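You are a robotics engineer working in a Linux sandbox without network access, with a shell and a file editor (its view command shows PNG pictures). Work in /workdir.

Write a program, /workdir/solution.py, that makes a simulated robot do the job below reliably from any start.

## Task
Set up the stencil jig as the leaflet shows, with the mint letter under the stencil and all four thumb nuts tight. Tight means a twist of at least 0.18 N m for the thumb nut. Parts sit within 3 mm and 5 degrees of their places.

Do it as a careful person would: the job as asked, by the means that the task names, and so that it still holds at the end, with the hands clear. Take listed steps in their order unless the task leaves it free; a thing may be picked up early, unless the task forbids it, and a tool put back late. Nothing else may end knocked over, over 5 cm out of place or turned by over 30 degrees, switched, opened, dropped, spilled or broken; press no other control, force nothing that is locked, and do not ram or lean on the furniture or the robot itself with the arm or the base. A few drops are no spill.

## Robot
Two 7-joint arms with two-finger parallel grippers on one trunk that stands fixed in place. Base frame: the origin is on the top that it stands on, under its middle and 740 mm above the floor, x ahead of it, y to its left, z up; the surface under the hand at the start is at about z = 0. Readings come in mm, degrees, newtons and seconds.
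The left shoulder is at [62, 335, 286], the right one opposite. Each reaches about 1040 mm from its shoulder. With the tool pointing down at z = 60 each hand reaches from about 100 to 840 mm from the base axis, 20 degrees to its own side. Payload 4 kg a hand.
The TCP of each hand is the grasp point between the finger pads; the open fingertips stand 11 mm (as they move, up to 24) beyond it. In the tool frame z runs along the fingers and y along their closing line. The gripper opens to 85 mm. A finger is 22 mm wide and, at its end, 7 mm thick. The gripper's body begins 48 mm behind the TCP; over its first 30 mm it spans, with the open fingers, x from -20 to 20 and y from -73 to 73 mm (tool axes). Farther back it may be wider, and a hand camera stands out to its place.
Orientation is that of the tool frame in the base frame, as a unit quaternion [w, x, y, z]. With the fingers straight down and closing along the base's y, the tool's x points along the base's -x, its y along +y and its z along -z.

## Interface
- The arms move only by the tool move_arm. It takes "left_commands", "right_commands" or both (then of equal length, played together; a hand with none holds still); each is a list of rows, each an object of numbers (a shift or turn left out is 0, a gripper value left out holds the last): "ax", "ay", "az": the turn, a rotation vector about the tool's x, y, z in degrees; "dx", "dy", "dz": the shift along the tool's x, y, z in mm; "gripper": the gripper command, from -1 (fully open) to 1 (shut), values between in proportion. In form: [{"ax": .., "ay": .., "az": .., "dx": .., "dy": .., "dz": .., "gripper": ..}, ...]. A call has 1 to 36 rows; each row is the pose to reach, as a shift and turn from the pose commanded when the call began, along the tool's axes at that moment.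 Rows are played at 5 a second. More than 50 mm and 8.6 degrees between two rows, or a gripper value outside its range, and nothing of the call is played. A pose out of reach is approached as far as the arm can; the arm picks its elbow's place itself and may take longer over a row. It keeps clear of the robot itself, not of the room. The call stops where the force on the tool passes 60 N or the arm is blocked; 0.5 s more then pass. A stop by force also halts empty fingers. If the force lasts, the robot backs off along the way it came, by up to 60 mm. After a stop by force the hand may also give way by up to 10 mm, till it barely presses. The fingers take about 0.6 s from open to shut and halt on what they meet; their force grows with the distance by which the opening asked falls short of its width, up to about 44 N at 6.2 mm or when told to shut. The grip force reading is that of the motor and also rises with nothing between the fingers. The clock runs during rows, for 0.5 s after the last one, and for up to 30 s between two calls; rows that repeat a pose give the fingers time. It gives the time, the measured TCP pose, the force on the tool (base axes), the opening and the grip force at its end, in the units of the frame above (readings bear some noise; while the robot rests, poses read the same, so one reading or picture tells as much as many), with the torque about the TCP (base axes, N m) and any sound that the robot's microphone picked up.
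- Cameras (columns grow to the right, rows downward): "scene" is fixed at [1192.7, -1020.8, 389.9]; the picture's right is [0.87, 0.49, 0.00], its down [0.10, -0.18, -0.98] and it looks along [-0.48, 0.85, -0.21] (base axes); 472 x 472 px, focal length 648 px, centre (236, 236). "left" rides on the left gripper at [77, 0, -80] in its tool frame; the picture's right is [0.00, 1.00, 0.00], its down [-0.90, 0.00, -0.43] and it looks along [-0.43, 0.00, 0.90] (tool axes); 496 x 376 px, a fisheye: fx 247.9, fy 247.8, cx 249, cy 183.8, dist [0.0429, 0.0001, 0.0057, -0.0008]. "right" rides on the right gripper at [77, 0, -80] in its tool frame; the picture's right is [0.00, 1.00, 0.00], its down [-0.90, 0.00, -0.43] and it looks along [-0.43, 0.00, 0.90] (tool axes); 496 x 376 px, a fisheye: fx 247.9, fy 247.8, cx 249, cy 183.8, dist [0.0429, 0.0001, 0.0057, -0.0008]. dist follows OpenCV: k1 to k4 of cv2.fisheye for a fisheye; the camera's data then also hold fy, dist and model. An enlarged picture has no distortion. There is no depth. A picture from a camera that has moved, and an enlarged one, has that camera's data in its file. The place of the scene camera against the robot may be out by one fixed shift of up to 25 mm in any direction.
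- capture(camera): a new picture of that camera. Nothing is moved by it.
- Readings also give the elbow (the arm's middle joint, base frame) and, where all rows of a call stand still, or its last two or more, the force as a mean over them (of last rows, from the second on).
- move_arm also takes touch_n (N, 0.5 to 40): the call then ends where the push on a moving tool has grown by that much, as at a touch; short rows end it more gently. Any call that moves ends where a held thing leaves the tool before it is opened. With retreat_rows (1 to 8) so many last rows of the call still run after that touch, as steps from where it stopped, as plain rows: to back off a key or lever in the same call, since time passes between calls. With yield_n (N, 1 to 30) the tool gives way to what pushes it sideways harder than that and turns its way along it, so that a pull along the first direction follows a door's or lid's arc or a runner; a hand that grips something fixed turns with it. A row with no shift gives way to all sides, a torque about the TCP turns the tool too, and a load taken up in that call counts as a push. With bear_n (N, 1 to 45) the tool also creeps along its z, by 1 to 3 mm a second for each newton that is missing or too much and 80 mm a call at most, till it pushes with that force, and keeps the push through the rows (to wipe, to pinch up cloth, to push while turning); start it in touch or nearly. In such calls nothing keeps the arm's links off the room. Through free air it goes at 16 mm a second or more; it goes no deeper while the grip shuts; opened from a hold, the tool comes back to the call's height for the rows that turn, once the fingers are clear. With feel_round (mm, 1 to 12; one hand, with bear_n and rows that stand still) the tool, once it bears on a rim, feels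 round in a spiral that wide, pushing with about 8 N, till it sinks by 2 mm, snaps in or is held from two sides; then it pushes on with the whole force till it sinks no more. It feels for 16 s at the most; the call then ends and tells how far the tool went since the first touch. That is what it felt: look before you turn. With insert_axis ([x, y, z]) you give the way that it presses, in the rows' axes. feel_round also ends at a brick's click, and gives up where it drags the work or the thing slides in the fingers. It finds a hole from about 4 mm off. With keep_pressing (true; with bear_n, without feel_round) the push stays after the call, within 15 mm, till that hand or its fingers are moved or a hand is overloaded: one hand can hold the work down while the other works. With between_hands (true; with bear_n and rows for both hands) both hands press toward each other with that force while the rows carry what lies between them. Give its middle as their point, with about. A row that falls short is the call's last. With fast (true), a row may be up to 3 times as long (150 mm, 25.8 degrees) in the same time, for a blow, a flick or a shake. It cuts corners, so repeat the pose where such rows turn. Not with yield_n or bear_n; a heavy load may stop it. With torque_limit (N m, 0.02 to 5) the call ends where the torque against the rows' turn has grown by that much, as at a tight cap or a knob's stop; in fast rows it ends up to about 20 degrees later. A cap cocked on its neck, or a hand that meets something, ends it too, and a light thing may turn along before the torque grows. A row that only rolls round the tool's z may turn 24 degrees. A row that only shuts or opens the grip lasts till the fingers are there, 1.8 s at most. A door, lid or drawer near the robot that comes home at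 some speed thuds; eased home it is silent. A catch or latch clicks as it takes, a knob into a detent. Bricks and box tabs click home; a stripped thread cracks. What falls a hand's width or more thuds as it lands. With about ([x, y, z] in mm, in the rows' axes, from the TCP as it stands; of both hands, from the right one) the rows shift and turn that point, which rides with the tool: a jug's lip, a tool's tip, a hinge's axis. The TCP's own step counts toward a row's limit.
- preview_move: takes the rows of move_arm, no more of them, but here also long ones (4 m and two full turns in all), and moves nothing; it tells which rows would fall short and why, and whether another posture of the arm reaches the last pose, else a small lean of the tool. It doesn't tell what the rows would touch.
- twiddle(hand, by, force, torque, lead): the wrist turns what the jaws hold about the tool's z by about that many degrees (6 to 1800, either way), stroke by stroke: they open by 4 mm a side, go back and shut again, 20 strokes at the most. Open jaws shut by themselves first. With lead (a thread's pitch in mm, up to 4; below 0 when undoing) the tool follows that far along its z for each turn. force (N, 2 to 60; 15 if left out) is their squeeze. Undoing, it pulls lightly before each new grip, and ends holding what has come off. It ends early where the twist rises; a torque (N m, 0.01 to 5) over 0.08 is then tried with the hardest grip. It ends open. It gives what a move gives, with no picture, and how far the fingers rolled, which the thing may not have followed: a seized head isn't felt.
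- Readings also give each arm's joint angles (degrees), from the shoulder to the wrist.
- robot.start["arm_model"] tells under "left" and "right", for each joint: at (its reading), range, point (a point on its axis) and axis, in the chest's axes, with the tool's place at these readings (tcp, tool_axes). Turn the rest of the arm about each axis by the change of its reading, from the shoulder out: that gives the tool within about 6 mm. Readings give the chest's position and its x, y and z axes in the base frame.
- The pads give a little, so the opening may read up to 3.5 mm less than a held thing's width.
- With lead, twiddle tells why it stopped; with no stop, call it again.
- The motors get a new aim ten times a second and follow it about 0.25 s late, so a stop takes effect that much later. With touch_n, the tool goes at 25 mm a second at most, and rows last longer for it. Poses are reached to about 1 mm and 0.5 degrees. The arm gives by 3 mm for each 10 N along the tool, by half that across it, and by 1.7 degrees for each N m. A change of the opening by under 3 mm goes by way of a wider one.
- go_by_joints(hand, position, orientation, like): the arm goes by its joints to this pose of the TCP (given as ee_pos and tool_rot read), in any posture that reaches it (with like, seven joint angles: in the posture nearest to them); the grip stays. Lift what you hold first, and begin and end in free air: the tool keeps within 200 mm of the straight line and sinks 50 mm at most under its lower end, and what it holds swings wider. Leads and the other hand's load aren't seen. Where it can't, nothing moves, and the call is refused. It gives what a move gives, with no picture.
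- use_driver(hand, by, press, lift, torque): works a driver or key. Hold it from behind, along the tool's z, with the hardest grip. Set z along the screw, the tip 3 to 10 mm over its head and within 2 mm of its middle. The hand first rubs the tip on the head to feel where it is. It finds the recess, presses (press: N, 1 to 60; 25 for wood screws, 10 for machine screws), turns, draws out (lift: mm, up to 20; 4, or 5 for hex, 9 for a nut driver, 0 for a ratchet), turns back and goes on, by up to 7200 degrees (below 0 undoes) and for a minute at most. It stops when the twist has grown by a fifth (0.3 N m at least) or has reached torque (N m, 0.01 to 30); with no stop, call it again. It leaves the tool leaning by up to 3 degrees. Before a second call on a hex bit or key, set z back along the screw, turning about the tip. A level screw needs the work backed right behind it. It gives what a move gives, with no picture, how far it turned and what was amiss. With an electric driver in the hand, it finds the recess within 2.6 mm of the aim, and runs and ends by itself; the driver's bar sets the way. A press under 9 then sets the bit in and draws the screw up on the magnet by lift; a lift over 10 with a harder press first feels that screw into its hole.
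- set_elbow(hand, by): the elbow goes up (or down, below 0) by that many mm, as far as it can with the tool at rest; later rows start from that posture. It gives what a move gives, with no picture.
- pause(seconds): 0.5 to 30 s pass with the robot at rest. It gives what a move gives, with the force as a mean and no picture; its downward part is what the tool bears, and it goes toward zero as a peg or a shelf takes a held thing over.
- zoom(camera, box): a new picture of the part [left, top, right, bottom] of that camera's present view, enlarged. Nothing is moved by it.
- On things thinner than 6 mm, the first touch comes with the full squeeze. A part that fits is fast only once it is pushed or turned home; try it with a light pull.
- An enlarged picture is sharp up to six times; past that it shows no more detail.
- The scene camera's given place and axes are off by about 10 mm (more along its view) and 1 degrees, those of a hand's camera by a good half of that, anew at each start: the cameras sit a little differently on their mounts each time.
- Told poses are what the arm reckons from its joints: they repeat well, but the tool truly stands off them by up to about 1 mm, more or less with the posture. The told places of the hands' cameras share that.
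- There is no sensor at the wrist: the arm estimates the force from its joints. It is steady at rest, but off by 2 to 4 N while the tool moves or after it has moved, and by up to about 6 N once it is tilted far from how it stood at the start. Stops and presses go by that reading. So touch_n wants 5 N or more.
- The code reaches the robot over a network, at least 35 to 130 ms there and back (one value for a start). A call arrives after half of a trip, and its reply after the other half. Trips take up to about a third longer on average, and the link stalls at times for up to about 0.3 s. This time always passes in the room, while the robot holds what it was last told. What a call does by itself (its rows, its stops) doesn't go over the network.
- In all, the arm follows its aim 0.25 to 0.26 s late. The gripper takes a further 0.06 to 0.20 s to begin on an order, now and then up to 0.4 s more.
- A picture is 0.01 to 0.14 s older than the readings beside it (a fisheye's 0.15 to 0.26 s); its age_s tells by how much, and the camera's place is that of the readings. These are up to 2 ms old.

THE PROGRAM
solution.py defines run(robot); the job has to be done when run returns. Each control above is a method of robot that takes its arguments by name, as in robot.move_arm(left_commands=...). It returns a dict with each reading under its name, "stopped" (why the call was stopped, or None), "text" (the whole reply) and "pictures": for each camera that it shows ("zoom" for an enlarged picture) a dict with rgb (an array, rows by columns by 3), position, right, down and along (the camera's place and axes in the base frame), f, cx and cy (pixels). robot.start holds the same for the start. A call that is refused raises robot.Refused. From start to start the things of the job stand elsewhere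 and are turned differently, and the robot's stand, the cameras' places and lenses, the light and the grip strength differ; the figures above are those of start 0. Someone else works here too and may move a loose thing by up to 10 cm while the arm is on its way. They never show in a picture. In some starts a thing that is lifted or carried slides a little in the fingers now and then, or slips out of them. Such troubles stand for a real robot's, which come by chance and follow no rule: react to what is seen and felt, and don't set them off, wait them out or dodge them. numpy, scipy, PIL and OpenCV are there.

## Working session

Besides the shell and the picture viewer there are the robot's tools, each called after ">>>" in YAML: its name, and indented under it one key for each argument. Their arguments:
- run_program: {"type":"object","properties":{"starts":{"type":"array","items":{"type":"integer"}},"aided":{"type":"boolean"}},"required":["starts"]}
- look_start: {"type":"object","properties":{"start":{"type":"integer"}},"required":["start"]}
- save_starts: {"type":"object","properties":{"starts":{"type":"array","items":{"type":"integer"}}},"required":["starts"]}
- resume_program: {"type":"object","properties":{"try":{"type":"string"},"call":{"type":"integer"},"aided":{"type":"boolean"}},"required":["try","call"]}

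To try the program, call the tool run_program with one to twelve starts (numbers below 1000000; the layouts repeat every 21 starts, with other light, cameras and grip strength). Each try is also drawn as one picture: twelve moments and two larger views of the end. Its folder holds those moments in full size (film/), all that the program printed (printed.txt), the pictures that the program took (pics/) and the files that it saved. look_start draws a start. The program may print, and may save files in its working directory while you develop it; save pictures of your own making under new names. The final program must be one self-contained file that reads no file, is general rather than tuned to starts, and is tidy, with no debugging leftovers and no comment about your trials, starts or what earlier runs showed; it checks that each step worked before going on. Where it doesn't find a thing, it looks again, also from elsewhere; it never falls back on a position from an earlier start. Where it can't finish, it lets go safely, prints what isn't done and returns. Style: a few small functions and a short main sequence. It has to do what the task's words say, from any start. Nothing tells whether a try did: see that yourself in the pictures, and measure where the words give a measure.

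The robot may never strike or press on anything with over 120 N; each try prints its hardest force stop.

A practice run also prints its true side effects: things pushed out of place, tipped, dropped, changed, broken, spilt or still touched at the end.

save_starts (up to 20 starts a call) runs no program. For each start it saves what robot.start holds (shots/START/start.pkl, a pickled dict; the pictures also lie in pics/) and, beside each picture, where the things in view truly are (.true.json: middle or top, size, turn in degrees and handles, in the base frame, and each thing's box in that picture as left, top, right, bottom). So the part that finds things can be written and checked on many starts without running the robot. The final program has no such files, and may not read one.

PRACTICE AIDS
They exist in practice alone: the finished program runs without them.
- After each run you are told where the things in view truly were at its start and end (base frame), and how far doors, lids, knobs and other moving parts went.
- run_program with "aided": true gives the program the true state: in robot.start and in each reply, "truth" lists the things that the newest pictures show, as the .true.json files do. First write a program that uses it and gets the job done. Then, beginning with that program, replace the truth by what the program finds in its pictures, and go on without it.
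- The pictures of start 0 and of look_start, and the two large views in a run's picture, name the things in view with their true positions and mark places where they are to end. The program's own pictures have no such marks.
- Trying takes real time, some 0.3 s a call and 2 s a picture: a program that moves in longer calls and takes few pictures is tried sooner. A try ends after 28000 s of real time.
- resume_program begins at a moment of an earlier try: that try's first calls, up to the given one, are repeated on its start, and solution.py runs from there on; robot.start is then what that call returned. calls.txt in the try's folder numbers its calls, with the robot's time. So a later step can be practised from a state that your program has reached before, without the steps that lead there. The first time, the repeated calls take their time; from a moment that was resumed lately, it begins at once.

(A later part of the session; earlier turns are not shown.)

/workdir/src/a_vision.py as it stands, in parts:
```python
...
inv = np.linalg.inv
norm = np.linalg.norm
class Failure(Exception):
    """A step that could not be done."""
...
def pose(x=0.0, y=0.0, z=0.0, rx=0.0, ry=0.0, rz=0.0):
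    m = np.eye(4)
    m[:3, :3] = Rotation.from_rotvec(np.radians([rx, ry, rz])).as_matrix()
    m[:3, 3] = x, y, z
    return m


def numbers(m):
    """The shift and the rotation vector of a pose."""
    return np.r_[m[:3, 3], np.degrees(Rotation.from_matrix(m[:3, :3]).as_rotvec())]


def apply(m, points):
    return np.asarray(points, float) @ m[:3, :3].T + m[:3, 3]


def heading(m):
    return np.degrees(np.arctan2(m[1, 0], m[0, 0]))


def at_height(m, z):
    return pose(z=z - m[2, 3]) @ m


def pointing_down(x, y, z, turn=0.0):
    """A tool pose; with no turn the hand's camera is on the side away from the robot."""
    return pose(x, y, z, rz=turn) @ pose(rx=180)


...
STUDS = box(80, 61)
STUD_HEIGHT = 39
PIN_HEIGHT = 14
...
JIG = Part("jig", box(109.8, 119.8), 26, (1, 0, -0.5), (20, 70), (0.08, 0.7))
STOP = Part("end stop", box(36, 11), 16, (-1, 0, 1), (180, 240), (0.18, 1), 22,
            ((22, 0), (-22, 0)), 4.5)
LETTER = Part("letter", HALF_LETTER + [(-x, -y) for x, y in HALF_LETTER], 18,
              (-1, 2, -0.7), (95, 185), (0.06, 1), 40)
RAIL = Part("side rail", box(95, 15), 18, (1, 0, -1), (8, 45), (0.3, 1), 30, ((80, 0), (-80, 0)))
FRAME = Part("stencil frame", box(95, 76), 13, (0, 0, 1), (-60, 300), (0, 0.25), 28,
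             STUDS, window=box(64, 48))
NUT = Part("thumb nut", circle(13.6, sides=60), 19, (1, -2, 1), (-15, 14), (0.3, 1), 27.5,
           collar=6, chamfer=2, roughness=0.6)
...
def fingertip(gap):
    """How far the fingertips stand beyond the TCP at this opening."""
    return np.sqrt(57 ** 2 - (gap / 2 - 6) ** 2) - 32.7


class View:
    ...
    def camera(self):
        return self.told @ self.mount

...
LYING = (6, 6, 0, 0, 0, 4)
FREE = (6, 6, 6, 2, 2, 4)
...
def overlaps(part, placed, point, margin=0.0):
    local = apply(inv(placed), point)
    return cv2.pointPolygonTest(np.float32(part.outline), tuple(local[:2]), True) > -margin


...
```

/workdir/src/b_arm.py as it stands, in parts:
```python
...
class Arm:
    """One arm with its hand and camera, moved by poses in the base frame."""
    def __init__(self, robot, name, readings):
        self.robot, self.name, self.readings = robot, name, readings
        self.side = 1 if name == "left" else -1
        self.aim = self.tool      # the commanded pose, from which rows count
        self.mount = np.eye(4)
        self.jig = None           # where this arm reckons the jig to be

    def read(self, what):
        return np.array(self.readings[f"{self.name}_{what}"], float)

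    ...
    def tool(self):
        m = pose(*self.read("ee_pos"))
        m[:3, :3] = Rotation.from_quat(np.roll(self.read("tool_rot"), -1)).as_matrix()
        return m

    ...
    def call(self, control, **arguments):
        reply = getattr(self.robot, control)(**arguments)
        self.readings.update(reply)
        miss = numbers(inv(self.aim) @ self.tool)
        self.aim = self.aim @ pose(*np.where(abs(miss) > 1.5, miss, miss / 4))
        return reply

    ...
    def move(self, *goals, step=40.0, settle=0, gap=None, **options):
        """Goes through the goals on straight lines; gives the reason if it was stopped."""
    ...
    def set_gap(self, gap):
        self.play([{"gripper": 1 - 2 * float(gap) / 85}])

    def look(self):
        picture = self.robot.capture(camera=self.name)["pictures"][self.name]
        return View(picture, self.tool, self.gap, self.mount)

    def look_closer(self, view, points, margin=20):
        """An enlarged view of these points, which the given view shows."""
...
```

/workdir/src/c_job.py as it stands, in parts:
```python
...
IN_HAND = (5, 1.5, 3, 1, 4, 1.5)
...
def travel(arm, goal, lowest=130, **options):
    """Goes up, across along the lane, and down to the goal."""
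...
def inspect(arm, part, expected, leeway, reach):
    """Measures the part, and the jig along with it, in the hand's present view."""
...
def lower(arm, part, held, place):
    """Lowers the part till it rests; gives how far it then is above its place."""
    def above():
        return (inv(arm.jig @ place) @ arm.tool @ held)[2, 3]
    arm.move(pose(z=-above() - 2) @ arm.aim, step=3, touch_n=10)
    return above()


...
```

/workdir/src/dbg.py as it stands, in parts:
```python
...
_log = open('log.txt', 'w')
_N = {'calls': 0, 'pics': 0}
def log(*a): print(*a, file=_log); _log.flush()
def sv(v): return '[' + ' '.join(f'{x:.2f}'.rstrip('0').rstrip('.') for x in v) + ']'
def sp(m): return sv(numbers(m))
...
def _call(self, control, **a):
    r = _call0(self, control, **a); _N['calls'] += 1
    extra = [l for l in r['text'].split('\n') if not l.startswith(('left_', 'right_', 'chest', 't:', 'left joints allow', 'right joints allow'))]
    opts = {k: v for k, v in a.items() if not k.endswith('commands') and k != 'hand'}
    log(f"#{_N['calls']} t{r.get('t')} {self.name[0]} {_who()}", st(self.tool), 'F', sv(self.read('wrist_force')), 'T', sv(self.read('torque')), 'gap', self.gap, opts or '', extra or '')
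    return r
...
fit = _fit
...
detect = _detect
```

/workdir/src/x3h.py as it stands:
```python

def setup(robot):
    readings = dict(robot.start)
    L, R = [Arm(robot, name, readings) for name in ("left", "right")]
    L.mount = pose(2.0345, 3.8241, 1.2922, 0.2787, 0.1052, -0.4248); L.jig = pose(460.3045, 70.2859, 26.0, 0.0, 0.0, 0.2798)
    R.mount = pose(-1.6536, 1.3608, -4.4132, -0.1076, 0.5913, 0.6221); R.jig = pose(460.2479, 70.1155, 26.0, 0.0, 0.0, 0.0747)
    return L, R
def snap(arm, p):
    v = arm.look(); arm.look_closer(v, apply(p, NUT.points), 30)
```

>>> resume_program:
  try: "009_start1"
  call: 198
  aided: true

```text
start 1: the program ran to its end; ended at 509 s after 56 calls; force stops 0; side effects: none; picture: runs/011_start1/film.png
truly, at the start (base frame, mm): stencil jig middle [460.0, 70.0, 33.0], turned 90.0 degrees; side rail middle [422.0, 244.0, 9.0], turned 82.0 degrees; end stop middle [528.0, 450.0, 8.0], turned 105.0 degrees; side rail middle [452.0, 330.0, 9.0], turned 85.0 degrees; end stop middle [295.0, 381.0, 8.0], turned 73.0 degrees; small serif letter middle [438.0, -351.0, 9.0], turned 96.0 degrees; stencil frame middle [473.0, -157.0, 7.0], turned 89.0 degrees; thumb nut middle [621.0, -18.0, 10.0], turned 76.0 degrees; thumb nut middle [605.0, -106.0, 10.0], turned 113.0 degrees; thumb nut middle [654.0, 212.0, 10.0], turned 94.0 degrees; thumb nut middle [613.0, 143.0, 10.0], turned 74.0 degrees; leaflet middle [182.0, -16.0, 133.0], turned 95.0 degrees
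truly, at the end (base frame, mm): stencil jig middle [460.0, 70.0, 33.0], turned 90.0 degrees; side rail middle [460.0, 8.0, 35.0], turned 90.0 degrees; end stop middle [533.0, 70.0, 34.0], turned 90.0 degrees; side rail middle [460.0, 131.0, 35.0], turned 90.0 degrees; small serif letter middle [461.0, 70.0, 35.0], turned 90.0 degrees; stencil frame middle [461.0, 70.0, 50.0], turned 90.0 degrees; thumb nut middle [540.0, 9.0, 66.0], turned 46.0 degrees; thumb nut middle [605.0, -106.0, 10.0], turned 113.0 degrees; thumb nut middle [654.0, 212.0, 10.0], turned 94.0 degrees; thumb nut middle [613.0, 143.0, 10.0], turned 74.0 degrees; leaflet middle [182.0, -16.0, 133.0], turned 95.0 degrees
```

```bash
cd /workdir && cut -c1-200 runs/011_start1/log.txt | sed 's/ r run<<module>//; s/{.seconds.*//'
```

```text
   nut [([540.0, 9.0, 66.0], 54.0)]
#1 t458.2 [540.2 8.9 82.8 -0.2 -0.1 30.1] F [2.2 0.1 -3.1] T [-0.1 0.16 0.08] gap 41.2  
#2 t459.3 r set_gap<run [540.3 9 83.1 -0.2 -0.1 30.1] F [1.8 -0.7 -2.6] T [0.23 0.25 -0.02] gap 27.6  
#3 t460.4 [540.3 9 83.1 -0.2 -0.1 30.1] F [1.8 0.2 -2.8] T [0.21 0.19 0.18] gap 27.6 
#4 t461.3 [540.3 9 83 -0.2 -0.1 27.4] F [1.9 -1.6 -1.9] T [0.47 0.11 0.24] gap 27.6  
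#5 t462.8 [540.2 9 83 -0.1 0.1 27.2] F [1.5 -1.4 -1.6] T [0.48 0.09 0.04] gap 27.6 
#6 t463.8 r set_gap<run [540.2 9 83 -0.1 0.1 27.2] F [1.3 -1 -1.6] T [0.21 0.08 0.02] gap 35.6  
   TWIST 0.22 0.02
   nut [([540.0, 9.0, 66.0], 52.0)]
#7 t464.8 r set_gap<run [540.2 9 83 -0.2 0.1 27.2] F [1.5 -1.3 -1.2] T [0.4 0.09 -0.06] gap 27.6  
#8 t465.8 [540.2 9 83 -0.2 0.1 27.2] F [1 -1.7 -1.3] T [0.51 -0.02 -0.13] gap 27.6 
#9 t466.8 [540.2 9 83 -0.1 0.1 24.6] F [1.9 -1.1 -0.9] T [0.17 0.02 0.19] gap 27.6  
#10 t468.3 [540.2 9 83 -0.1 0.1 24.4] F [2.1 -0.7 -1.5] T [0.09 -0.18 -0.04] gap 27.6 
#11 t469.4 r set_gap<run [540.2 9 82.9 -0.1 0.1 23.8] F [1.3 -1.2 -1.5] T [0.38 -0.22 -0.25] gap 35.6  
   TWIST 0.44 0.21
   nut [([540.0, 9.0, 66.0], 49.0)]
#12 t470.4 r set_gap<run [540.2 9 83 -0.1 0.1 23.9] F [1.6 -1.5 -1.5] T [0.62 -0.16 -0.23] gap 27.6  
#13 t471.5 [540.2 9 82.9 -0.1 0.1 23.9] F [1.9 -0.5 -0.6] T [0.09 -0.21 -0.15] gap 27.6 
#14 t472.4 [540.2 9 82.9 -0.1 0.1 21.4] F [1.4 -1.4 -0.9] T [0.17 -0.04 0.28] gap 27.6  
#15 t473.9 [540.1 9 82.9 -0.1 0.1 21.1] F [1.4 -0.8 -1.2] T [0.02 -0.2 0.12] gap 27.6 
#16 t474.9 r set_gap<run [540.2 9 82.8 -0.1 0.1 21.1] F [0.9 -1.4 -1.2] T [0.17 -0.2 -0.06] gap 35.6  
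   TWIST 0.34 0.18
   nut [([540.0, 9.0, 66.0], 47.0)]
#17 t476.0 r set_gap<run [540.1 9 82.9 -0.1 0.1 21.1] F [0.6 -1.1 -1.5] T [0.31 -0.2 -0.05] gap 27.6  
#18 t477.0 [540.1 9 82.9 -0.2 0.1 21.1] F [0 -1.9 -0.1] T [0.21 -0.05 -0.11] gap 27.6 
#19 t478.0 [540.1 8.9 82.8 -0.1 0.1 18.4] F [0 -0.6 -0.7] T [0.19 -0.05 0.21] gap 28.0  
#20 t479.5 [540.1 9 82.8 -0.1 -0 18.1] F [-0.1 -1.2 -0.8] T [-0.01 0.03 -0.16] gap 28.0 
#21 t480.9 r set_gap<run [540.3 9 83.1 -0 0.1 18.1] F [0 -0.6 -0.8] T [0.17 -0.26 -0.17] gap 36.0  
   TWIST 0.38 0.01
   nut [([540.0, 9.0, 66.0], 47.0)]
#22 t482.1 r set_gap<run [540.4 9 83.1 -0 0.1 18.1] F [0.3 0.2 -0.9] T [-0.09 -0.33 -0.07] gap 28.0  
#23 t483.2 [540.3 9 83.1 -0.1 -0 18.1] F [-0.3 -0.8 -0.8] T [0.34 -0.17 -0.16] gap 28.0 
#24 t484.1 [540.3 9 83 -0 0.1 15.5] F [0.6 0.8 -1] T [0.09 0.02 0.17] gap 28.0  
#25 t485.7 [540.3 9 83 -0 0.2 15.2] F [0 1.3 -1.1] T [-0.31 -0.16 0.13] gap 28.0 
#26 t486.6 r set_gap<run [540.3 9 83 -0 0.2 15.2] F [0.3 0.8 -1] T [-0.25 -0.04 0] gap 36.0  
   TWIST 0.17 0.13
   nut [([540.0, 9.0, 66.0], 47.0)]
#27 t487.8 r set_gap<run [540.3 9 83 -0 0.2 15.2] F [0.5 1.8 -1.6] T [-0.28 -0.11 0.13] gap 28.0  
#28 t488.8 [540.3 9 83 -0 0.2 15.2] F [0.6 1.5 -1.6] T [-0.22 -0.07 0.04] gap 28.0 
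#29 t489.8 [540.2 9 82.9 0.1 0.2 12.4] F [0.7 1.3 -2.1] T [-0.3 -0.08 0.05] gap 27.6  
#30 t491.3 [540.2 9 82.9 0.1 0.2 12.1] F [0.3 1.7 -2.4] T [-0.04 -0.11 0.05] gap 27.6 
#31 t492.5 r set_gap<run [540.1 9.1 82.9 -0.3 -0.2 12.1] F [0.4 1.4 -3.5] T [-0.2 0 -0.22] gap 35.6  
   TWIST 0.27 0.27
   nut [([540.0, 9.0, 66.0], 46.0)]
#32 t493.5 r set_gap<run [540.1 9 82.9 -0.2 -0.1 12.1] F [0.6 1.8 -3.2] T [-0.24 -0.09 -0.07] gap 27.6  
#33 t494.8 [540.1 9 82.9 -0.2 -0.1 12.1] F [1.1 1.7 -3] T [-0.15 -0.25 0] gap 27.6 
#34 t495.7 [540 9 82.8 -0.1 -0.1 9.5] F [1.4 -0.3 -3.1] T [0.04 -0.05 -0.05] gap 27.6  
#35 t497.2 [540 9 82.8 -0.1 -0.1 9.2] F [1.5 -1.4 -2.3] T [0.13 -0.01 -0.27] gap 27.6 
#36 t498.2 r set_gap<run [539.8 8.8 83.8 -0.1 -0.1 9.2] F [0.8 -0.4 -2.5] T [-0.14 -0.26 -0.21] gap 36.4  
   TWIST 0.16 -0.06
   nut [([540.0, 9.0, 66.0], 46.0)]
#37 t499.2 r set_gap<run [539.7 8.8 83.7 -0.1 -0.1 9.2] F [0.9 -0.8 -2.7] T [0.12 -0.19 -0.28] gap 27.6  
#38 t500.2 [539.7 8.8 83.6 -0.1 -0.1 9.1] F [1.2 -1.2 -2.3] T [0.27 -0.07 -0.28] gap 27.6 
#39 t501.2 [539.7 8.8 83.5 -0 0 6.4] F [1.3 -0.6 -2.7] T [0.2 -0.02 0] gap 27.6  
#40 t502.7 [539.7 8.8 83.5 -0 -0 6.2] F [1.5 -1.3 -2.7] T [0.29 -0.08 -0.22] gap 27.6 
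#41 t503.8 r set_gap<run [539.7 8.8 83.5 -0 -0 6.2] F [1.5 -0.7 -2.5] T [0.14 -0.09 -0.14] gap 36.4  
   TWIST 0.14 -0.08
   nut [([540.0, 9.0, 66.0], 46.0)]
#42 t504.8 r set_gap<run [539.7 8.8 83.5 -0 -0 6.2] F [0.7 -0.4 -2] T [-0.14 -0.15 -0.17] gap 27.6  
#43 t505.9 [539.7 8.8 83.5 0.1 0 6.1] F [1.2 -0.4 -1.9] T [-0.07 0.03 -0.26] gap 27.6 
#44 t506.8 [539.7 8.8 83.4 0.1 0 3.4] F [2.3 0.3 -2.5] T [0.01 0.16 -0.05] gap 27.2  
#45 t508.4 [539.7 8.8 83.4 0.2 0 3.1] F [2.9 -0.5 -2.4] T [0.04 0.38 -0.13] gap 27.2 
#46 t509.3 r set_gap<run [539.7 8.8 83.4 0.2 0.1 3.1] F [2.5 0.2 -2.8] T [0.13 0.29 -0.16] gap 36.4  
   TWIST 0.11 0.03
   nut [([540.0, 9.0, 66.0], 46.0)]
```

```bash
cd /workdir && sed -i "s/'gap', self.gap, opts/'gap', self.gap, float(self.read('grip_force')), opts/" src/dbg.py && python3 - <<'E'
s=open('/workdir/src/dbg.py').read()
s=s.replace("    opts = {","    extra = [e.replace(\"; the commanded pose now lies on the row's line, as far along as the tool got\", '').replace('the force on the tool changed by as much as was asked', 'TOUCH') for e in extra]\n    opts = {")
open('/workdir/src/dbg.py','w').write(s)
E
cat > src/x3.py <<'E'
def run(robot):
    L, R = setup(robot); arm = R
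    def tr():
        r = robot.capture(camera='right'); log('   nut', [(t['centre'], t['yaw'], t['tilt'], t['foot_top_z']) for t in r['truth'] if 'nut' in t['name'] and t['centre'][2] > 30])
    held = pose(0, 0, 7.7, rx=180)
    v = arm.look(); z = arm.look_closer(v, apply(arm.tool @ held, NUT.points))
    for lw in (LYING, IN_HAND):
        p, s = fit(NUT, [v, z], arm.tool @ held, lw, 10); log('held', sp(pose(rx=180) @ inv(arm.tool) @ p))
    place = pose(80, -61, 50)
    travel(arm, arm.jig @ pose(z=28) @ place @ inv(held), lowest=0, step=25)
    for dx, dy in ((7, 0), (5, 0), (4, 0), (3, 0), (2, 0), (-5, 0), (-4, 0), (-3, 0), (-2, 0), (0, 4), (0, 3), (0, 2), (0, -3), (0, -2), (0, 0)):
        arm.move(at_height(arm.aim, 101), pointing_down(540.2 + dx, 9.3 + dy, 101), pointing_down(540.2 + dx, 9.3 + dy, 96), settle=1)
        if dx in (7, -5) or (dx, dy) == (0, 0):
            p, j = inspect(arm, NUT, arm.tool @ held, IN_HAND, 10); log('held', sp(pose(rx=180) @ inv(arm.tool) @ p))
        log(dx, dy, 'above', lower(arm, NUT, held, place)); tr()
E
cat src/a_vision.py src/b_arm.py src/c_job.py src/dbg.py src/x3h.py src/x3.py > solution.py
```

```text
(no output)
```

>>> resume_program:
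  try: "008_start1"
  call: 178
  aided: true

```text
start 1: the program ran to its end; ended at 289 s after 54 calls; force stops 0; side effects: st nut0 is still touched; picture: runs/012_start1/film.png
truly, at the start (base frame, mm): stencil jig middle [460.0, 70.0, 33.0], turned 90.0 degrees; side rail middle [422.0, 244.0, 9.0], turned 82.0 degrees; end stop middle [528.0, 450.0, 8.0], turned 105.0 degrees; side rail middle [452.0, 330.0, 9.0], turned 85.0 degrees; end stop middle [295.0, 381.0, 8.0], turned 73.0 degrees; small serif letter middle [438.0, -351.0, 9.0], turned 96.0 degrees; stencil frame middle [473.0, -157.0, 7.0], turned 89.0 degrees; thumb nut middle [621.0, -18.0, 10.0], turned 76.0 degrees; thumb nut middle [605.0, -106.0, 10.0], turned 113.0 degrees; thumb nut middle [654.0, 212.0, 10.0], turned 94.0 degrees; thumb nut middle [613.0, 143.0, 10.0], turned 74.0 degrees; leaflet middle [182.0, -16.0, 133.0], turned 95.0 degrees
truly, at the end (base frame, mm): stencil jig middle [459.0, 71.0, 33.0], turned 90.0 degrees; side rail middle [458.0, 10.0, 35.0], turned 90.0 degrees; end stop middle [530.0, 71.0, 34.0], turned 90.0 degrees; side rail middle [458.0, 132.0, 35.0], turned 90.0 degrees; small serif letter middle [459.0, 71.0, 35.0], turned 90.0 degrees; stencil frame middle [458.0, 71.0, 51.0], turned 90.0 degrees; thumb nut middle [542.0, 10.0, 75.0], turned 75.0 degrees; thumb nut middle [605.0, -106.0, 10.0], turned 113.0 degrees; thumb nut middle [654.0, 212.0, 10.0], turned 94.0 degrees; thumb nut middle [613.0, 143.0, 10.0], turned 74.0 degrees; leaflet middle [182.0, -16.0, 133.0], turned 95.0 degrees
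```

```bash
cd /workdir && cut -c1-240 runs/012_start1/log.txt | sed 's/ r run<<module>//; s/{.seconds.*//'
```

```text
    fit thumb nut run<<module> [1, 2] [619.79 -16.62 18.9 0.11 0 0] d [-0.61 0.56 0 0 0 0] 0.86
held [-0.61 0.56 -7.7 -0 0 0]
    fit thumb nut run<<module> [1, 2] [621.12 -16.65 20.49 0.86 -0.21 -0] d [0.72 0.54 1.59 0.75 -0.21 0] 0.86
held [0.72 0.54 -6.11 0.75 -0.21 0]
#3 t241.5 r travel<run [540.3 9.4 112.1 -0.1 0.1 0] F [2.2 0.2 -3.1] T [-0.09 0.13 -0.1] gap 27.2 27.2  
#4 t242.8 [546.9 9.8 95.9 -0.2 0.1 0] F [2.3 -0.6 -1.1] T [0.19 0.11 -0.04] gap 27.2 27.5  
    fit thumb nut inspect<run [5, 6] [547.63 10.72 89.13 0.27 -0.3 0] d [0.75 0.95 0.93 0.49 -0.41 0] 0.84
    fit jig inspect<run [5, 6] [459.67 70.36 26 0 0 0.09] d [-0.57 0.24 0 0 0 0.02] 0.98
held [0.75 0.95 -6.77 0.49 -0.41 0]
#7 t244.7 r lower<run [547.3 9.7 90.9 -0.2 0.1 0] F [2.3 0.6 -0.6] T [-0.25 0.29 -0.1] gap 27.2 27.8 {'touch_n': 10} ['stopped in row 5 (right hand): TOUCH']
7 0 above 7.200076999614992
   nut [([548.0, 10.0, 74.0], 75.0, 3, [64.0, 85.0])]
#8 t246.1 [545.3 9.6 95.9 -0.2 0.1 0] F [2.4 0.5 0] T [-0.18 -0.02 0.03] gap 27.2 27.9  
#9 t247.9 r lower<run [545.6 9.1 91.1 -0.2 0.2 0] F [1.9 0.8 -0.1] T [-0.27 0.04 0.02] gap 27.2 27.8 {'touch_n': 10} ['stopped in row 5 (right hand): TOUCH']
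5 0 above 7.400123199014387
   nut [([546.0, 9.0, 74.0], 75.0, 3, [64.0, 85.0])]
#10 t249.3 [544 8.9 95.9 -0.2 0.1 0] F [0.7 -0.5 -1.6] T [0.18 0.09 -0.17] gap 27.2 28.1  
#11 t251.0 r lower<run [544.1 9.7 91 -0.2 0.2 0] F [-0.6 -0.4 -0.5] T [0.11 -0.34 -0.02] gap 27.2 27.7 {'touch_n': 10} ['stopped in row 5 (right hand): TOUCH']
4 0 above 7.300123199014393
   nut [([545.0, 10.0, 74.0], 75.0, 3, [64.0, 85.0])]
#12 t252.4 [543 9 95.8 0.2 0 0] F [0.1 0.4 -0.4] T [-0.07 -0.11 -0.27] gap 27.2 27.7  
#13 t254.3 r lower<run [544 9.8 91.1 0.1 -0.1 0] F [-0.4 -0.7 -0.6] T [0.04 -0.41 -0.28] gap 27.2 28.3 {'touch_n': 10} ['stopped in row 5 (right hand): TOUCH']
3 0 above 7.40003079993838
   nut [([545.0, 10.0, 74.0], 75.0, 3, [64.0, 85.0])]
#14 t255.7 [542 9.2 95.7 0.2 -0.1 0] F [-0.1 -0.5 -0.9] T [0.15 -0.16 0.08] gap 27.2 28.0  
#15 t257.4 r lower<run [542.6 9.5 91.1 0.2 -0.1 0] F [0.8 0.1 -1.2] T [-0.04 -0.16 -0.05] gap 27.2 27.6 {'touch_n': 10} ['stopped in row 5 (right hand): TOUCH']
2 0 above 7.4000769996149804
   nut [([543.0, 10.0, 74.0], 75.0, 3, [64.0, 85.0])]
#16 t258.8 [534.5 8.9 95.6 0.2 -0.1 0] F [1.8 -0.2 -0.8] T [0.06 0.02 -0.17] gap 27.2 27.5  
    fit thumb nut inspect<run [17, 18] [535.49 9.52 89.38 0.59 1.6 0] d [0.98 0.6 1.48 0.37 1.71 0] 0.83
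    fit jig inspect<run [17, 18] [459.45 70.4 26 0 0 0.09] d [-0.8 0.28 0 0 0 0.02] 0.98
held [0.98 0.6 -6.22 0.37 1.71 -0]
#19 t260.8 r lower<run [535.5 9.5 91.3 0.2 -0.1 0] F [1.9 0.6 -1.6] T [-0.07 0.05 -0.1] gap 27.2 27.6 {'touch_n': 10} ['stopped in row 5 (right hand): TOUCH']
-5 0 above 7.600076999614983
   nut [([536.0, 10.0, 75.0], 75.0, 3, [64.0, 85.0])]
#20 t262.1 [535.8 9.1 95.5 -0.1 0.2 0] F [0.1 -0.1 -0.9] T [0.02 -0.37 0.11] gap 27.2 27.9  
#21 t263.9 r lower<run [536.5 9.4 91.4 0.1 -0.3 -0.1] F [0.2 -0.5 0.2] T [0.08 -0.38 -0.01] gap 27.2 27.7 {'touch_n': 10} ['stopped in row 5 (right hand): TOUCH']
-4 0 above 7.700153998306009
   nut [([537.0, 10.0, 75.0], 75.0, 2, [64.0, 85.0])]
#22 t265.3 [536.6 9.5 95.4 -0.3 0 -0.1] F [1.6 0.2 -1.5] T [-0.11 -0.11 -0.29] gap 27.2 28.1  
#23 t267.3 r lower<run [538.2 9.7 88.9 -0.1 -0.1 -0.1] F [2.5 -0.5 -0.5] T [0.23 0.13 -0.25] gap 26.8 28.4 {'touch_n': 10} ['stopped in row 5 (right hand): TOUCH']
-3 0 above 5.200030799907592
   nut [([539.0, 10.0, 72.0], 74.0, 0, [63.0, 82.0])]
#24 t268.7 [537.7 9.4 96 -0.1 -0.2 -0.1] F [1.4 -0.1 -2.7] T [-0.22 0.03 -0.21] gap 26.8 27.8  
#25 t270.5 r lower<run [537.4 8.9 89.1 -0.1 -0.1 -0.1] F [0.5 -1.1 -1.8] T [0.04 -0.03 -0.09] gap 26.8 27.3 {'touch_n': 10} ['stopped in row 5 (right hand): TOUCH']
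-2 0 above 5.40003079990758
   nut [([539.0, 9.0, 72.0], 74.0, 0, [63.0, 82.0])]
#26 t271.9 [540 13.6 96.3 -0.1 -0.2 -0.1] F [-0.8 0.8 -1.7] T [-0.27 -0.29 -0.09] gap 26.8 28.2  
#27 t273.6 r lower<run [540.3 13.7 91 -0.1 -0.1 -0.1] F [-0.3 0.2 -0.6] T [-0.09 -0.15 -0.1] gap 26.8 27.5 {'touch_n': 10} ['stopped in row 5 (right hand): TOUCH']
0 4 above 7.300030799907586
   nut [([541.0, 14.0, 75.0], 74.0, 1, [65.0, 85.0])]
#28 t275.0 [540.4 12.2 96.1 -0.1 0.3 -0.1] F [1 1.1 -0.3] T [-0.22 -0.09 0.14] gap 26.8 28.5  
#29 t276.6 r lower<run [540.6 12.2 91 -0.1 0.3 -0.1] F [0.7 0.2 0.8] T [-0.08 -0.09 -0.02] gap 26.8 27.6 {'touch_n': 10} ['stopped in row 5 (right hand): TOUCH']
0 3 above 7.300153998306003
   nut [([542.0, 12.0, 75.0], 75.0, 1, [65.0, 84.0])]
#30 t278.0 [539.2 11 95.2 0.2 0.2 -0.1] F [1.1 -0.3 -0.6] T [0.18 -0.17 -0.08] gap 26.8 27.6  
#31 t279.6 r lower<run [540.1 11.4 91 0.3 0.1 -0.1] F [0.5 -0.9 0.9] T [0.23 -0.02 -0.07] gap 26.8 27.9 {'touch_n': 10} ['stopped in row 5 (right hand): TOUCH']
0 2 above 7.300153998306003
   nut [([541.0, 12.0, 75.0], 75.0, 1, [65.0, 85.0])]
#32 t281.0 [539.5 6.2 95.5 -0.1 -0.2 0.3] F [3.1 0.2 0.4] T [-0.03 0.26 -0.05] gap 26.8 27.2  
#33 t282.7 r lower<run [540.5 6.4 91.1 -0.1 -0.2 0.3] F [2.9 -0.8 0.5] T [0.08 0.34 -0.33] gap 26.8 27.8 {'touch_n': 10} ['stopped in row 5 (right hand): TOUCH']
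0 -3 above 7.400076998921997
   nut [([542.0, 7.0, 75.0], 75.0, 1, [65.0, 85.0])]
#34 t284.1 [539.6 7.3 95.5 -0.1 -0.1 -0.1] F [1.4 0.4 -1.5] T [-0.09 0.08 -0.01] gap 26.8 27.7  
#35 t285.8 r lower<run [540.6 7.4 91 -0.1 -0.1 -0.1] F [1.6 1.1 -0.1] T [-0.26 0.01 -0.15] gap 26.8 27.6 {'touch_n': 10} ['stopped in row 5 (right hand): TOUCH']
0 -2 above 7.300030799907586
   nut [([542.0, 7.0, 75.0], 75.0, 1, [65.0, 85.0])]
#36 t287.2 [539.9 8.8 95.9 -0.1 -0.1 -0.1] F [1.6 -0.3 -0.8] T [0.05 0.13 -0.09] gap 26.8 27.9  
    fit thumb nut inspect<run [37, 38] [540.69 9.75 89.69 -0.11 -1.26 -0.11] d [0.78 0.96 1.49 0 -1.14 -0] 0.83
    fit jig inspect<run [37, 38] [458.55 70.62 26 0 0 0.08] d [-1.69 0.5 0 0 0 0.01] 0.98
held [0.78 0.96 -6.21 0 -1.14 0]
#39 t289.2 r lower<run [540.8 9.6 91.1 0.1 -0.3 0] F [1 0 -0.3] T [0.13 -0.08 -0.01] gap 26.8 27.4 {'touch_n': 10} ['stopped in row 5 (right hand): TOUCH']
0 0 above 7.400153998459996
   nut [([542.0, 10.0, 75.0], 75.0, 2, [65.0, 85.0])]
```

```bash
cd /workdir && python3 - <<'E'
s=open('src/b_arm.py').read()
s=s.replace("        self.jig = None           # where this arm reckons the jig to be\n","        self.took_at = None       # where it gripped what it holds\n")
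open('src/b_arm.py','w').write(s)
E
cat > src/c_job.py <<'E'


# ---------------------------------------------------------------- getting about

LANE = 430        # x from which on a hand passes the leaflet safely


def go(arm, *goals, **options):
    stopped = arm.move(*goals, **options)
    if stopped:
        raise Failure(f"the {arm.name} arm was {stopped}")


def travel(arm, goal, lowest=130, **options):
    """Goes up, across along the lane, and down to the goal."""
    height = max(arm.aim[2, 3], goal[2, 3], lowest)
    path = [at_height(arm.aim, height), at_height(goal, height)]
    if abs(goal[1, 3] - arm.aim[1, 3]) > 50:
        path[1:1] = [pose(x=LANE - end[0, 3]) @ end for end in path if end[0, 3] < LANE]
    go(arm, *path, goal, settle=1, **options)


def get_ready(arm):
    """Brings the arm out to its side, elbow up and camera away from the leaflet."""
    go(arm, at_height(arm.aim, 380))
    arm.aim = pointing_down(LANE, arm.side * 380, 380)
    arm.call("go_by_joints", hand=arm.name, position=arm.aim[:3, 3].tolist(),
             orientation=[0, 1, 0, 0], like=[0, 10, 0, 80, 0, 90, 0])


def park(arm):
    spot = pointing_down(480, arm.side * 460, 290)
    if norm(numbers(inv(spot) @ arm.aim)) > 10:
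        travel(arm, spot)


@dataclass
class Job:
    arm: Arm              # the one at work
    idle: Arm
    done: list
    jig: np.ndarray = None

    def use(self, side):
        """Gives the arm on this side, with the other one out of its way."""
        if side != self.arm.side:
            park(self.arm)
            self.arm, self.idle = self.idle, self.arm
        return self.arm


# ---------------------------------------------------------------- finding things

MOUNT_LEEWAY = (10, 10, 10, 1, 1, 1)


def find_jig(arm):
    for x, y, turn in ((500, 0, 0), (520, 120, -20), (480, -120, 20)):
        travel(arm, pointing_down(x, arm.side * y, 290, turn))
        view = arm.look()
        for jig in detect(JIG, view, 0, FREE, 12):
            if jig[0, 3] > LANE - 100:
                return pose(*jig[:2, 3], JIG.height, rz=heading(jig)), view
    raise Failure("the jig can't be found")


def calibrate(arm):
    """Works out the true mount of the hand's camera from views of the jig; gives the jig."""
    jig, view = find_jig(arm)
    views = [view]
    for y, z, turn in ((-90, 195, 0), (0, 135, -85), (0, 115, 0), (0, 135, 85), (90, 195, 0)):
        go(arm, jig @ pointing_down(0, y * arm.side, z, turn * arm.side), settle=1)
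        views.append(arm.look())
    for reach in (20, 3):
        jig, support = fit(JIG, views, jig, reach=reach, mount_leeway=MOUNT_LEEWAY)
    if support < 0.7:
        raise Failure(f"the {arm.name} camera's views of the jig don't agree")
    arm.mount = view.mount
    return jig


def is_installed(job, part, view, placed):
    """Whether what was seen at this pose is one of the parts that are in place already."""
    eye = view.camera[:3, 3]
    sight = (placed[:3, 3] - eye) / norm(placed[:3, 3] - eye)
    return any(other is part and norm(np.cross(sight, (job.jig @ place)[:3, 3] - eye)) < 18
               for other, place in job.done)


def loose_parts(job, part, view):
    found = [placed for placed in detect(part, view) if not overlaps(JIG, job.jig, placed[:3, 3])]
    return [placed for placed in found if not is_installed(job, part, view, placed)]


def search(job, part):
    """Looks for a loose part, from one place after another."""
    first = job.arm.side
    for x, y, z, turn in ((500, 0, 290, 0), (480, 330, 290, 0), (560, 150, 200, 0), (430, 330, 220, 60)):
        for side in (first, -first)[:2 if y else 1]:
            arm = job.use(side)
            travel(arm, pointing_down(x, job.jig[1, 3] + side * y, z, side * turn))
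            view = arm.look()
            if not y:
                jig, support = fit(JIG, [view], job.jig)
                job.jig = jig if support > 0.7 else find_jig(arm)[0]
            found = loose_parts(job, part, view)
            if found:
                return max(found, key=lambda placed: side * placed[1, 3])
    raise Failure(f"no loose {part.name} can be found")


def inspect(job, part, expected, leeway, reach):
    """Measures the part, and the jig along with it, from where the hand is."""
    arm = job.arm
    view = arm.look()
    points = apply(expected, part.points)
    x, y, _ = apply(inv(arm.tool), points).T
    views = [view, arm.look_closer(view, points[(x > -45) & (abs(y) < 50)])]
    jig, support = fit(JIG, views, job.jig, (2, 2, 0, 0, 0, 0.7), 5)
    if support < 0.5:
        raise Failure("the jig is not where it was")
    job.jig = jig
    placed, support = fit(part, views, expected, leeway, reach)
    if support < 0.7:
        raise Failure(f"the {part.name} is not where it should be")
    return placed


# ---------------------------------------------------------------- handling a part

IN_HAND = (5, 1.5, 3, 1, 4, 1.5)
NUDGES = ((0, 0), (0, 0), (1.3, 0), (-1.3, 0), (0, 1.3), (0, -1.3))


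def facing(arm, placed):
    """Of the two equal poses of a part, the one that turns the camera to the arm's own side."""
    return placed if -50 < arm.side * heading(placed) <= 130 else placed @ pose(rz=180)


def grip_on(arm, part):
    """The tool's pose in the part's frame, with the fingertips 3 mm over its foot."""
    x, y = {RAIL: (-10, 0), FRAME: (0, 62 * arm.side)}.get(part, (0, 0))
    return pointing_down(x, y, 3 - part.height + fingertip(part.width))


def pick(arm, part, placed):
    """Takes the part; gives its pose in the tool frame."""
    placed, grip = facing(arm, placed), grip_on(arm, part)
    for height, lowest, reach in ((100, 130, 12), (25, 0, 4)):
        travel(arm, pose(z=height) @ placed @ grip, lowest, gap=part.width + 13)
        placed, support = fit(part, [arm.look()], placed, reach=reach)
        if support < 0.7:
            raise Failure(f"the {part.name} is no longer where it was")
    arm.move(placed @ grip, touch_n=8)
    if arm.tool[2, 3] > (placed @ grip)[2, 3] + 3:
        raise Failure(f"the fingers don't get round the {part.name}")
    arm.set_gap(0)
    if abs(arm.gap - part.width) > 4:
        arm.set_gap(part.width + 13)
        raise Failure(f"the grip missed the {part.name}")
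    arm.took_at = arm.aim
    return inv(arm.tool) @ placed


def misfit(part, placed, goal):
    """The largest sideways miss at the foot of the part's holes, or else of its outline."""
    points = np.pad(np.array(part.holes or part.outline), ((0, 0), (0, 1))) - [0, 0, part.height]
    return norm((apply(placed, points) - apply(goal, points))[:, :2], axis=1).max()


def line_up(job, part, held, spot):
    """Brings the held part to this spot over the jig; gives its pose in the tool frame."""
    arm = job.arm
    for tolerance in np.arange(0.5, 1.5, 0.13):
        placed = inspect(job, part, arm.tool @ held, IN_HAND, 10)
        held, goal = inv(arm.tool) @ placed, job.jig @ spot
        if misfit(part, placed, goal) < tolerance and abs(placed[2, 3] - goal[2, 3]) < 2.5:
            return held
        go(arm, pose(z=5) @ goal @ inv(held), goal @ inv(held), step=15, settle=1)
    raise Failure(f"the {part.name} doesn't line up")


def lower(job, held, place, step):
    """Lowers the held part till it rests; gives how far it then is above its place."""
    def above():
        return (inv(job.jig @ place) @ job.arm.tool @ held)[2, 3]

    job.arm.move(pose(z=-above() - 2) @ job.arm.aim, step=step, touch_n=9)
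    return above()


def sets_down(job, held, place):
    return lower(job, held, place, 3) < 2.5


def finds_thread(job, held, place):
    """A nut that is on its stud sinks 2 mm deeper than one that rests on the stud's tip."""
    arm, centred = job.arm, job.arm.aim
    go(arm, centred @ pose(y=4.5))
    on_tip = lower(job, held, place, 1.5)
    go(arm, centred @ pose(y=4.5), centred @ pose(z=-4), centred, settle=1)
    return on_tip - lower(job, held, place, 1.5) > 1.1


def put(job, part, held, place):
    """Carries the held part over the jig and lowers it into its place."""
    arm = job.arm
    travel(arm, job.jig @ at_height(place, STUD_HEIGHT + 22 + part.height) @ inv(held), 0, step=25)
    entry = {STOP: PIN_HEIGHT, LETTER: STOP.height}.get(part, STUD_HEIGHT)
    spot = at_height(place, entry + 4 + part.height)
    for nudge in NUDGES:
        held = line_up(job, part, held, pose(*nudge) @ spot)
        lined_up = arm.aim
        if (finds_thread if part is NUT else sets_down)(job, held, place):
            return
        go(arm, lined_up, step=8, settle=1)
    raise Failure(f"the {part.name} doesn't go down into its place")


def holds_something(arm):
    return arm.gap > 8 and arm.read("grip_force") > 8


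def put_back(arm):
    """Sets what the hand holds down where it was taken."""
    if holds_something(arm):
        travel(arm, pose(z=25) @ arm.took_at, 115, step=25)
        arm.move(arm.took_at, touch_n=8)
        arm.set_gap(arm.gap + 10)


def check(job, part, place):
    """Lifts the open hand off the part and sees that it is in its place."""
    go(job.arm, pose(z=45) @ job.arm.aim, step=20, settle=1)
    leeway = (0.3, 0.3, 3, 0, 0, 0) if part is NUT else (2, 2, 2, 1, 1, 1)
    placed = inspect(job, part, job.jig @ place, leeway, 5)
    miss = numbers(inv(job.jig @ place) @ placed)
    log('  RESULT', part.name, sv(miss), misfit(part, placed, job.jig @ place))
    if misfit(part, placed, job.jig @ place) > (1.6 if part is LETTER else 2.6) or abs(miss[2]) > 2.5:
        raise Failure(f"the {part.name} is off its place")


# ---------------------------------------------------------------- the thumb nuts

def turn_nut(job, place, by, torque):
    """Gives how far the fingers turned and whether they met this torque."""
    arm = job.arm
    reply = arm.call("twiddle", hand=arm.name, by=by, torque=torque, lead=1.0)
    if "nothing" in str(reply["stopped"]):
        raise Failure("the thumb nut has left its stud")
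    seated = job.jig @ place @ grip_on(arm, NUT)
    go(arm, pointing_down(*arm.tool[:2, 3], seated[2, 3] + 2))
    return reply["fingers rolled"], "rose" in str(reply["stopped"])


def tighten(job, place):
    turned = 0
    for _ in range(7):
        rolled, tight = turn_nut(job, place, 810, 0.25)
        turned += rolled
        if tight and (turned > 1800 or rolled < 10):
            break
    else:
        raise Failure("the thumb nut doesn't get tight")
    for _ in range(2):
        turn_nut(job, place, 60, 0.4)


# ---------------------------------------------------------------- the job

STEPS = ([(STOP, pose(x, 0, 16, rz=90)) for x in (72, -72)] + [(LETTER, pose(z=18))]
         + [(RAIL, pose(0, y, 18)) for y in (-61, 61)] + [(FRAME, pose(z=31))]
         + [(NUT, pose(*STUDS[k], 50)) for k in (1, 3, 2, 0)])


def install(job, part, place):
    for _ in range(5):
        placed = search(job, part)
        beside = placed[1, 3] - job.jig[1, 3]
        arm = job.use(np.sign(beside)) if abs(beside) > 60 else job.arm
        try:
            put(job, part, pick(arm, part, placed), facing(arm, place))
            if part is NUT:
                tighten(job, place)
            else:
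                arm.set_gap(part.width + 9)
            return check(job, part, facing(arm, place))
        except Failure as trouble:
            print(f"{trouble}; trying again")
            put_back(arm)
    raise Failure(f"the {part.name} could not be put in its place")


def run(robot):
    readings = dict(robot.start)
    job = Job(Arm(robot, "right", readings), Arm(robot, "left", readings), [])
    try:
        get_ready(job.idle)
        get_ready(job.arm)
        for side in (-1, 1):
            job.jig = calibrate(job.use(side))
        for part, place in STEPS:
            install(job, part, place)
            job.done.append((part, place))
    except (Failure, robot.Refused) as trouble:
        print(f"Giving up: {trouble}.")
        print("Not done:", ", ".join(part.name for part, _ in STEPS[len(job.done):]))
    park(job.arm)
E
cat >> src/dbg.py <<'E'
_print0 = print
def log(*a): _print0(*a, file=_log); _log.flush()
def print(*a): _print0(f"#{_N['calls']}", *[str(x)[:150] for x in a]); log('PRINT', *a)
E
cat > src/x4.py <<'E'
STEPS = STEPS[:7]
E
cat src/a_vision.py src/b_arm.py src/c_job.py src/dbg.py src/x4.py > solution.py
```

```text
(no output)
```

>>> run_program:
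  starts: [2,3,6,7]

```text
start 2: the program ran to its end; ended at 474 s after 201 calls; force stops 0; side effects: none; picture: runs/013_start2/film.png
truly, at the start (base frame, mm): stencil jig middle [460.0, -30.0, 33.0], turned 90.0 degrees; side rail middle [482.0, 153.0, 9.0], turned 97.0 degrees; end stop middle [322.0, 334.0, 8.0], turned 69.0 degrees; side rail middle [455.0, 225.0, 9.0], turned 85.0 degrees; end stop middle [410.0, 324.0, 8.0], turned 76.0 degrees; small serif letter middle [508.0, -410.0, 9.0], turned 90.0 degrees; stencil frame middle [462.0, -253.0, 7.0], turned 90.0 degrees; thumb nut middle [601.0, -267.0, 10.0], turned 104.0 degrees; thumb nut middle [603.0, -29.0, 10.0], turned 84.0 degrees; thumb nut middle [641.0, 116.0, 10.0], turned 76.0 degrees; thumb nut middle [625.0, 220.0, 10.0], turned 125.0 degrees; leaflet middle [204.0, -14.0, 133.0], turned 87.0 degrees
truly, at the end (base frame, mm): stencil jig middle [460.0, -30.0, 33.0], turned 90.0 degrees; side rail middle [459.0, -92.0, 35.0], turned 90.0 degrees; end stop middle [388.0, -29.0, 34.0], turned 90.0 degrees; side rail middle [461.0, 31.0, 35.0], turned 90.0 degrees; end stop middle [532.0, -30.0, 34.0], turned 90.0 degrees; small serif letter middle [460.0, -29.0, 35.0], turned 90.0 degrees; stencil frame middle [460.0, -29.0, 50.0], turned 90.0 degrees; thumb nut middle [380.0, 31.0, 66.0], turned 65.0 degrees; thumb nut middle [603.0, -29.0, 10.0], turned 84.0 degrees; thumb nut middle [641.0, 116.0, 10.0], turned 76.0 degrees; thumb nut middle [625.0, 220.0, 10.0], turned 125.0 degrees
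#76 the letter is no longer where it was; trying again

start 3: the program ran to its end; ended at 355 s after 284 calls; force stops 0; side effects: none; picture: runs/013_start3/film.png
truly, at the start (base frame, mm): stencil jig middle [460.0, -30.0, 33.0], turned 90.0 degrees; side rail middle [391.0, 133.0, 9.0], turned 86.0 degrees; end stop middle [550.0, 333.0, 8.0], turned 68.0 degrees; side rail middle [471.0, 213.0, 9.0], turned 81.0 degrees; end stop middle [405.0, 342.0, 8.0], turned 78.0 degrees; small serif letter middle [349.0, -428.0, 9.0], turned 126.0 degrees; stencil frame middle [444.0, -254.0, 7.0], turned 89.0 degrees; thumb nut middle [572.0, -260.0, 10.0], turned 83.0 degrees; thumb nut middle [638.0, -182.0, 10.0], turned 102.0 degrees; thumb nut middle [625.0, 21.0, 10.0], turned 99.0 degrees; thumb nut middle [617.0, 124.0, 10.0], turned 83.0 degrees; leaflet middle [174.0, 58.0, 133.0], turned 92.0 degrees
truly, at the end (base frame, mm): stencil jig middle [460.0, -30.0, 33.0], turned 90.0 degrees; side rail middle [460.0, -91.0, 35.0], turned 90.0 degrees; end stop middle [389.0, -30.0, 34.0], turned 90.0 degrees; side rail middle [461.0, 30.0, 35.0], turned 90.0 degrees; end stop middle [533.0, -30.0, 34.0], turned 90.0 degrees; small serif letter middle [460.0, -30.0, 35.0], turned 90.0 degrees; stencil frame middle [444.0, -256.0, 7.0], turned 90.0 degrees; thumb nut middle [572.0, -260.0, 10.0], turned 83.0 degrees; thumb nut middle [638.0, -182.0, 10.0], turned 102.0 degrees; thumb nut middle [625.0, 21.0, 10.0], turned 99.0 degrees; thumb nut middle [617.0, 124.0, 10.0], turned 83.0 degrees
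#150 the jig is not where it was; trying again
#164 the jig is not where it was; trying again
#214 the stencil frame doesn't line up; trying again
#230 the jig is not where it was; trying again
#280 the stencil frame doesn't line up; trying again
#283 Giving up: the stencil frame could not be put in its place.
#283 Not done: stencil frame, thumb nut

start 6: the program ran to its end; ended at 40 s after 17 calls; force stops 0; side effects: none; picture: runs/013_start6/film.png
truly, at the start (base frame, mm): stencil jig middle [460.0, -130.0, 33.0], turned 90.0 degrees; side rail middle [426.0, 40.0, 9.0], turned 101.0 degrees; end stop middle [457.0, 244.0, 8.0], turned 74.0 degrees; side rail middle [443.0, 122.0, 9.0], turned 87.0 degrees; end stop middle [348.0, 239.0, 8.0], turned 103.0 degrees; small serif letter middle [476.0, -543.0, 9.0], turned 79.0 degrees; stencil frame middle [391.0, -352.0, 7.0], turned 93.0 degrees; thumb nut middle [652.0, -351.0, 10.0], turned 90.0 degrees; thumb nut middle [580.0, -336.0, 10.0], turned 73.0 degrees; thumb nut middle [635.0, -25.0, 10.0], turned 111.0 degrees; thumb nut middle [578.0, 99.0, 10.0], turned 112.0 degrees; leaflet middle [206.0, -28.0, 133.0], turned 87.0 degrees
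truly, at the end (base frame, mm): stencil jig middle [460.0, -130.0, 33.0], turned 90.0 degrees; side rail middle [426.0, 40.0, 9.0], turned 101.0 degrees; end stop middle [457.0, 244.0, 8.0], turned 74.0 degrees; side rail middle [443.0, 122.0, 9.0], turned 87.0 degrees; end stop middle [348.0, 239.0, 8.0], turned 103.0 degrees; small serif letter middle [476.0, -543.0, 9.0], turned 79.0 degrees; stencil frame middle [391.0, -352.0, 7.0], turned 93.0 degrees; thumb nut middle [652.0, -351.0, 10.0], turned 90.0 degrees; thumb nut middle [580.0, -336.0, 10.0], turned 73.0 degrees; thumb nut middle [635.0, -25.0, 10.0], turned 111.0 degrees; thumb nut middle [578.0, 99.0, 10.0], turned 112.0 degrees
#16 Giving up: the right camera's views of the jig don't agree.
#16 Not done: end stop, end stop, letter, side rail, side rail, stencil frame, thumb nut

start 7: the program ran to its end; ended at 484 s after 213 calls; force stops 0; side effects: none; picture: runs/013_start7/film.png
truly, at the start (base frame, mm): stencil jig middle [460.0, -30.0, 33.0], turned 90.0 degrees; side rail middle [431.0, 135.0, 9.0], turned 91.0 degrees; end stop middle [444.0, 360.0, 8.0], turned 100.0 degrees; side rail middle [466.0, 212.0, 9.0], turned 76.0 degrees; end stop middle [286.0, 306.0, 8.0], turned 79.0 degrees; small serif letter middle [432.0, -420.0, 9.0], turned 99.0 degrees; stencil frame middle [454.0, -252.0, 7.0], turned 88.0 degrees; thumb nut middle [601.0, -265.0, 10.0], turned 84.0 degrees; thumb nut middle [608.0, -67.0, 10.0], turned 103.0 degrees; thumb nut middle [642.0, 5.0, 10.0], turned 118.0 degrees; thumb nut middle [583.0, 127.0, 10.0], turned 67.0 degrees; leaflet middle [208.0, 20.0, 133.0], turned 89.0 degrees
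truly, at the end (base frame, mm): stencil jig middle [459.0, -30.0, 33.0], turned 90.0 degrees; side rail middle [460.0, -91.0, 35.0], turned 90.0 degrees; end stop middle [532.0, -29.0, 34.0], turned 90.0 degrees; side rail middle [459.0, 31.0, 35.0], turned 90.0 degrees; end stop middle [387.0, -30.0, 34.0], turned 90.0 degrees; small serif letter middle [460.0, -30.0, 35.0], turned 90.0 degrees; stencil frame middle [459.0, -30.0, 50.0], turned 90.0 degrees; thumb nut middle [379.0, 31.0, 66.0], turned 42.0 degrees; thumb nut middle [608.0, -67.0, 10.0], turned 103.0 degrees; thumb nut middle [642.0, 5.0, 10.0], turned 118.0 degrees; thumb nut middle [583.0, 127.0, 10.0], turned 67.0 degrees
#147 the right arm was stopped in row 10 (right hand): the held thing left the tool; the commanded pose is now the measured one; trying again
```

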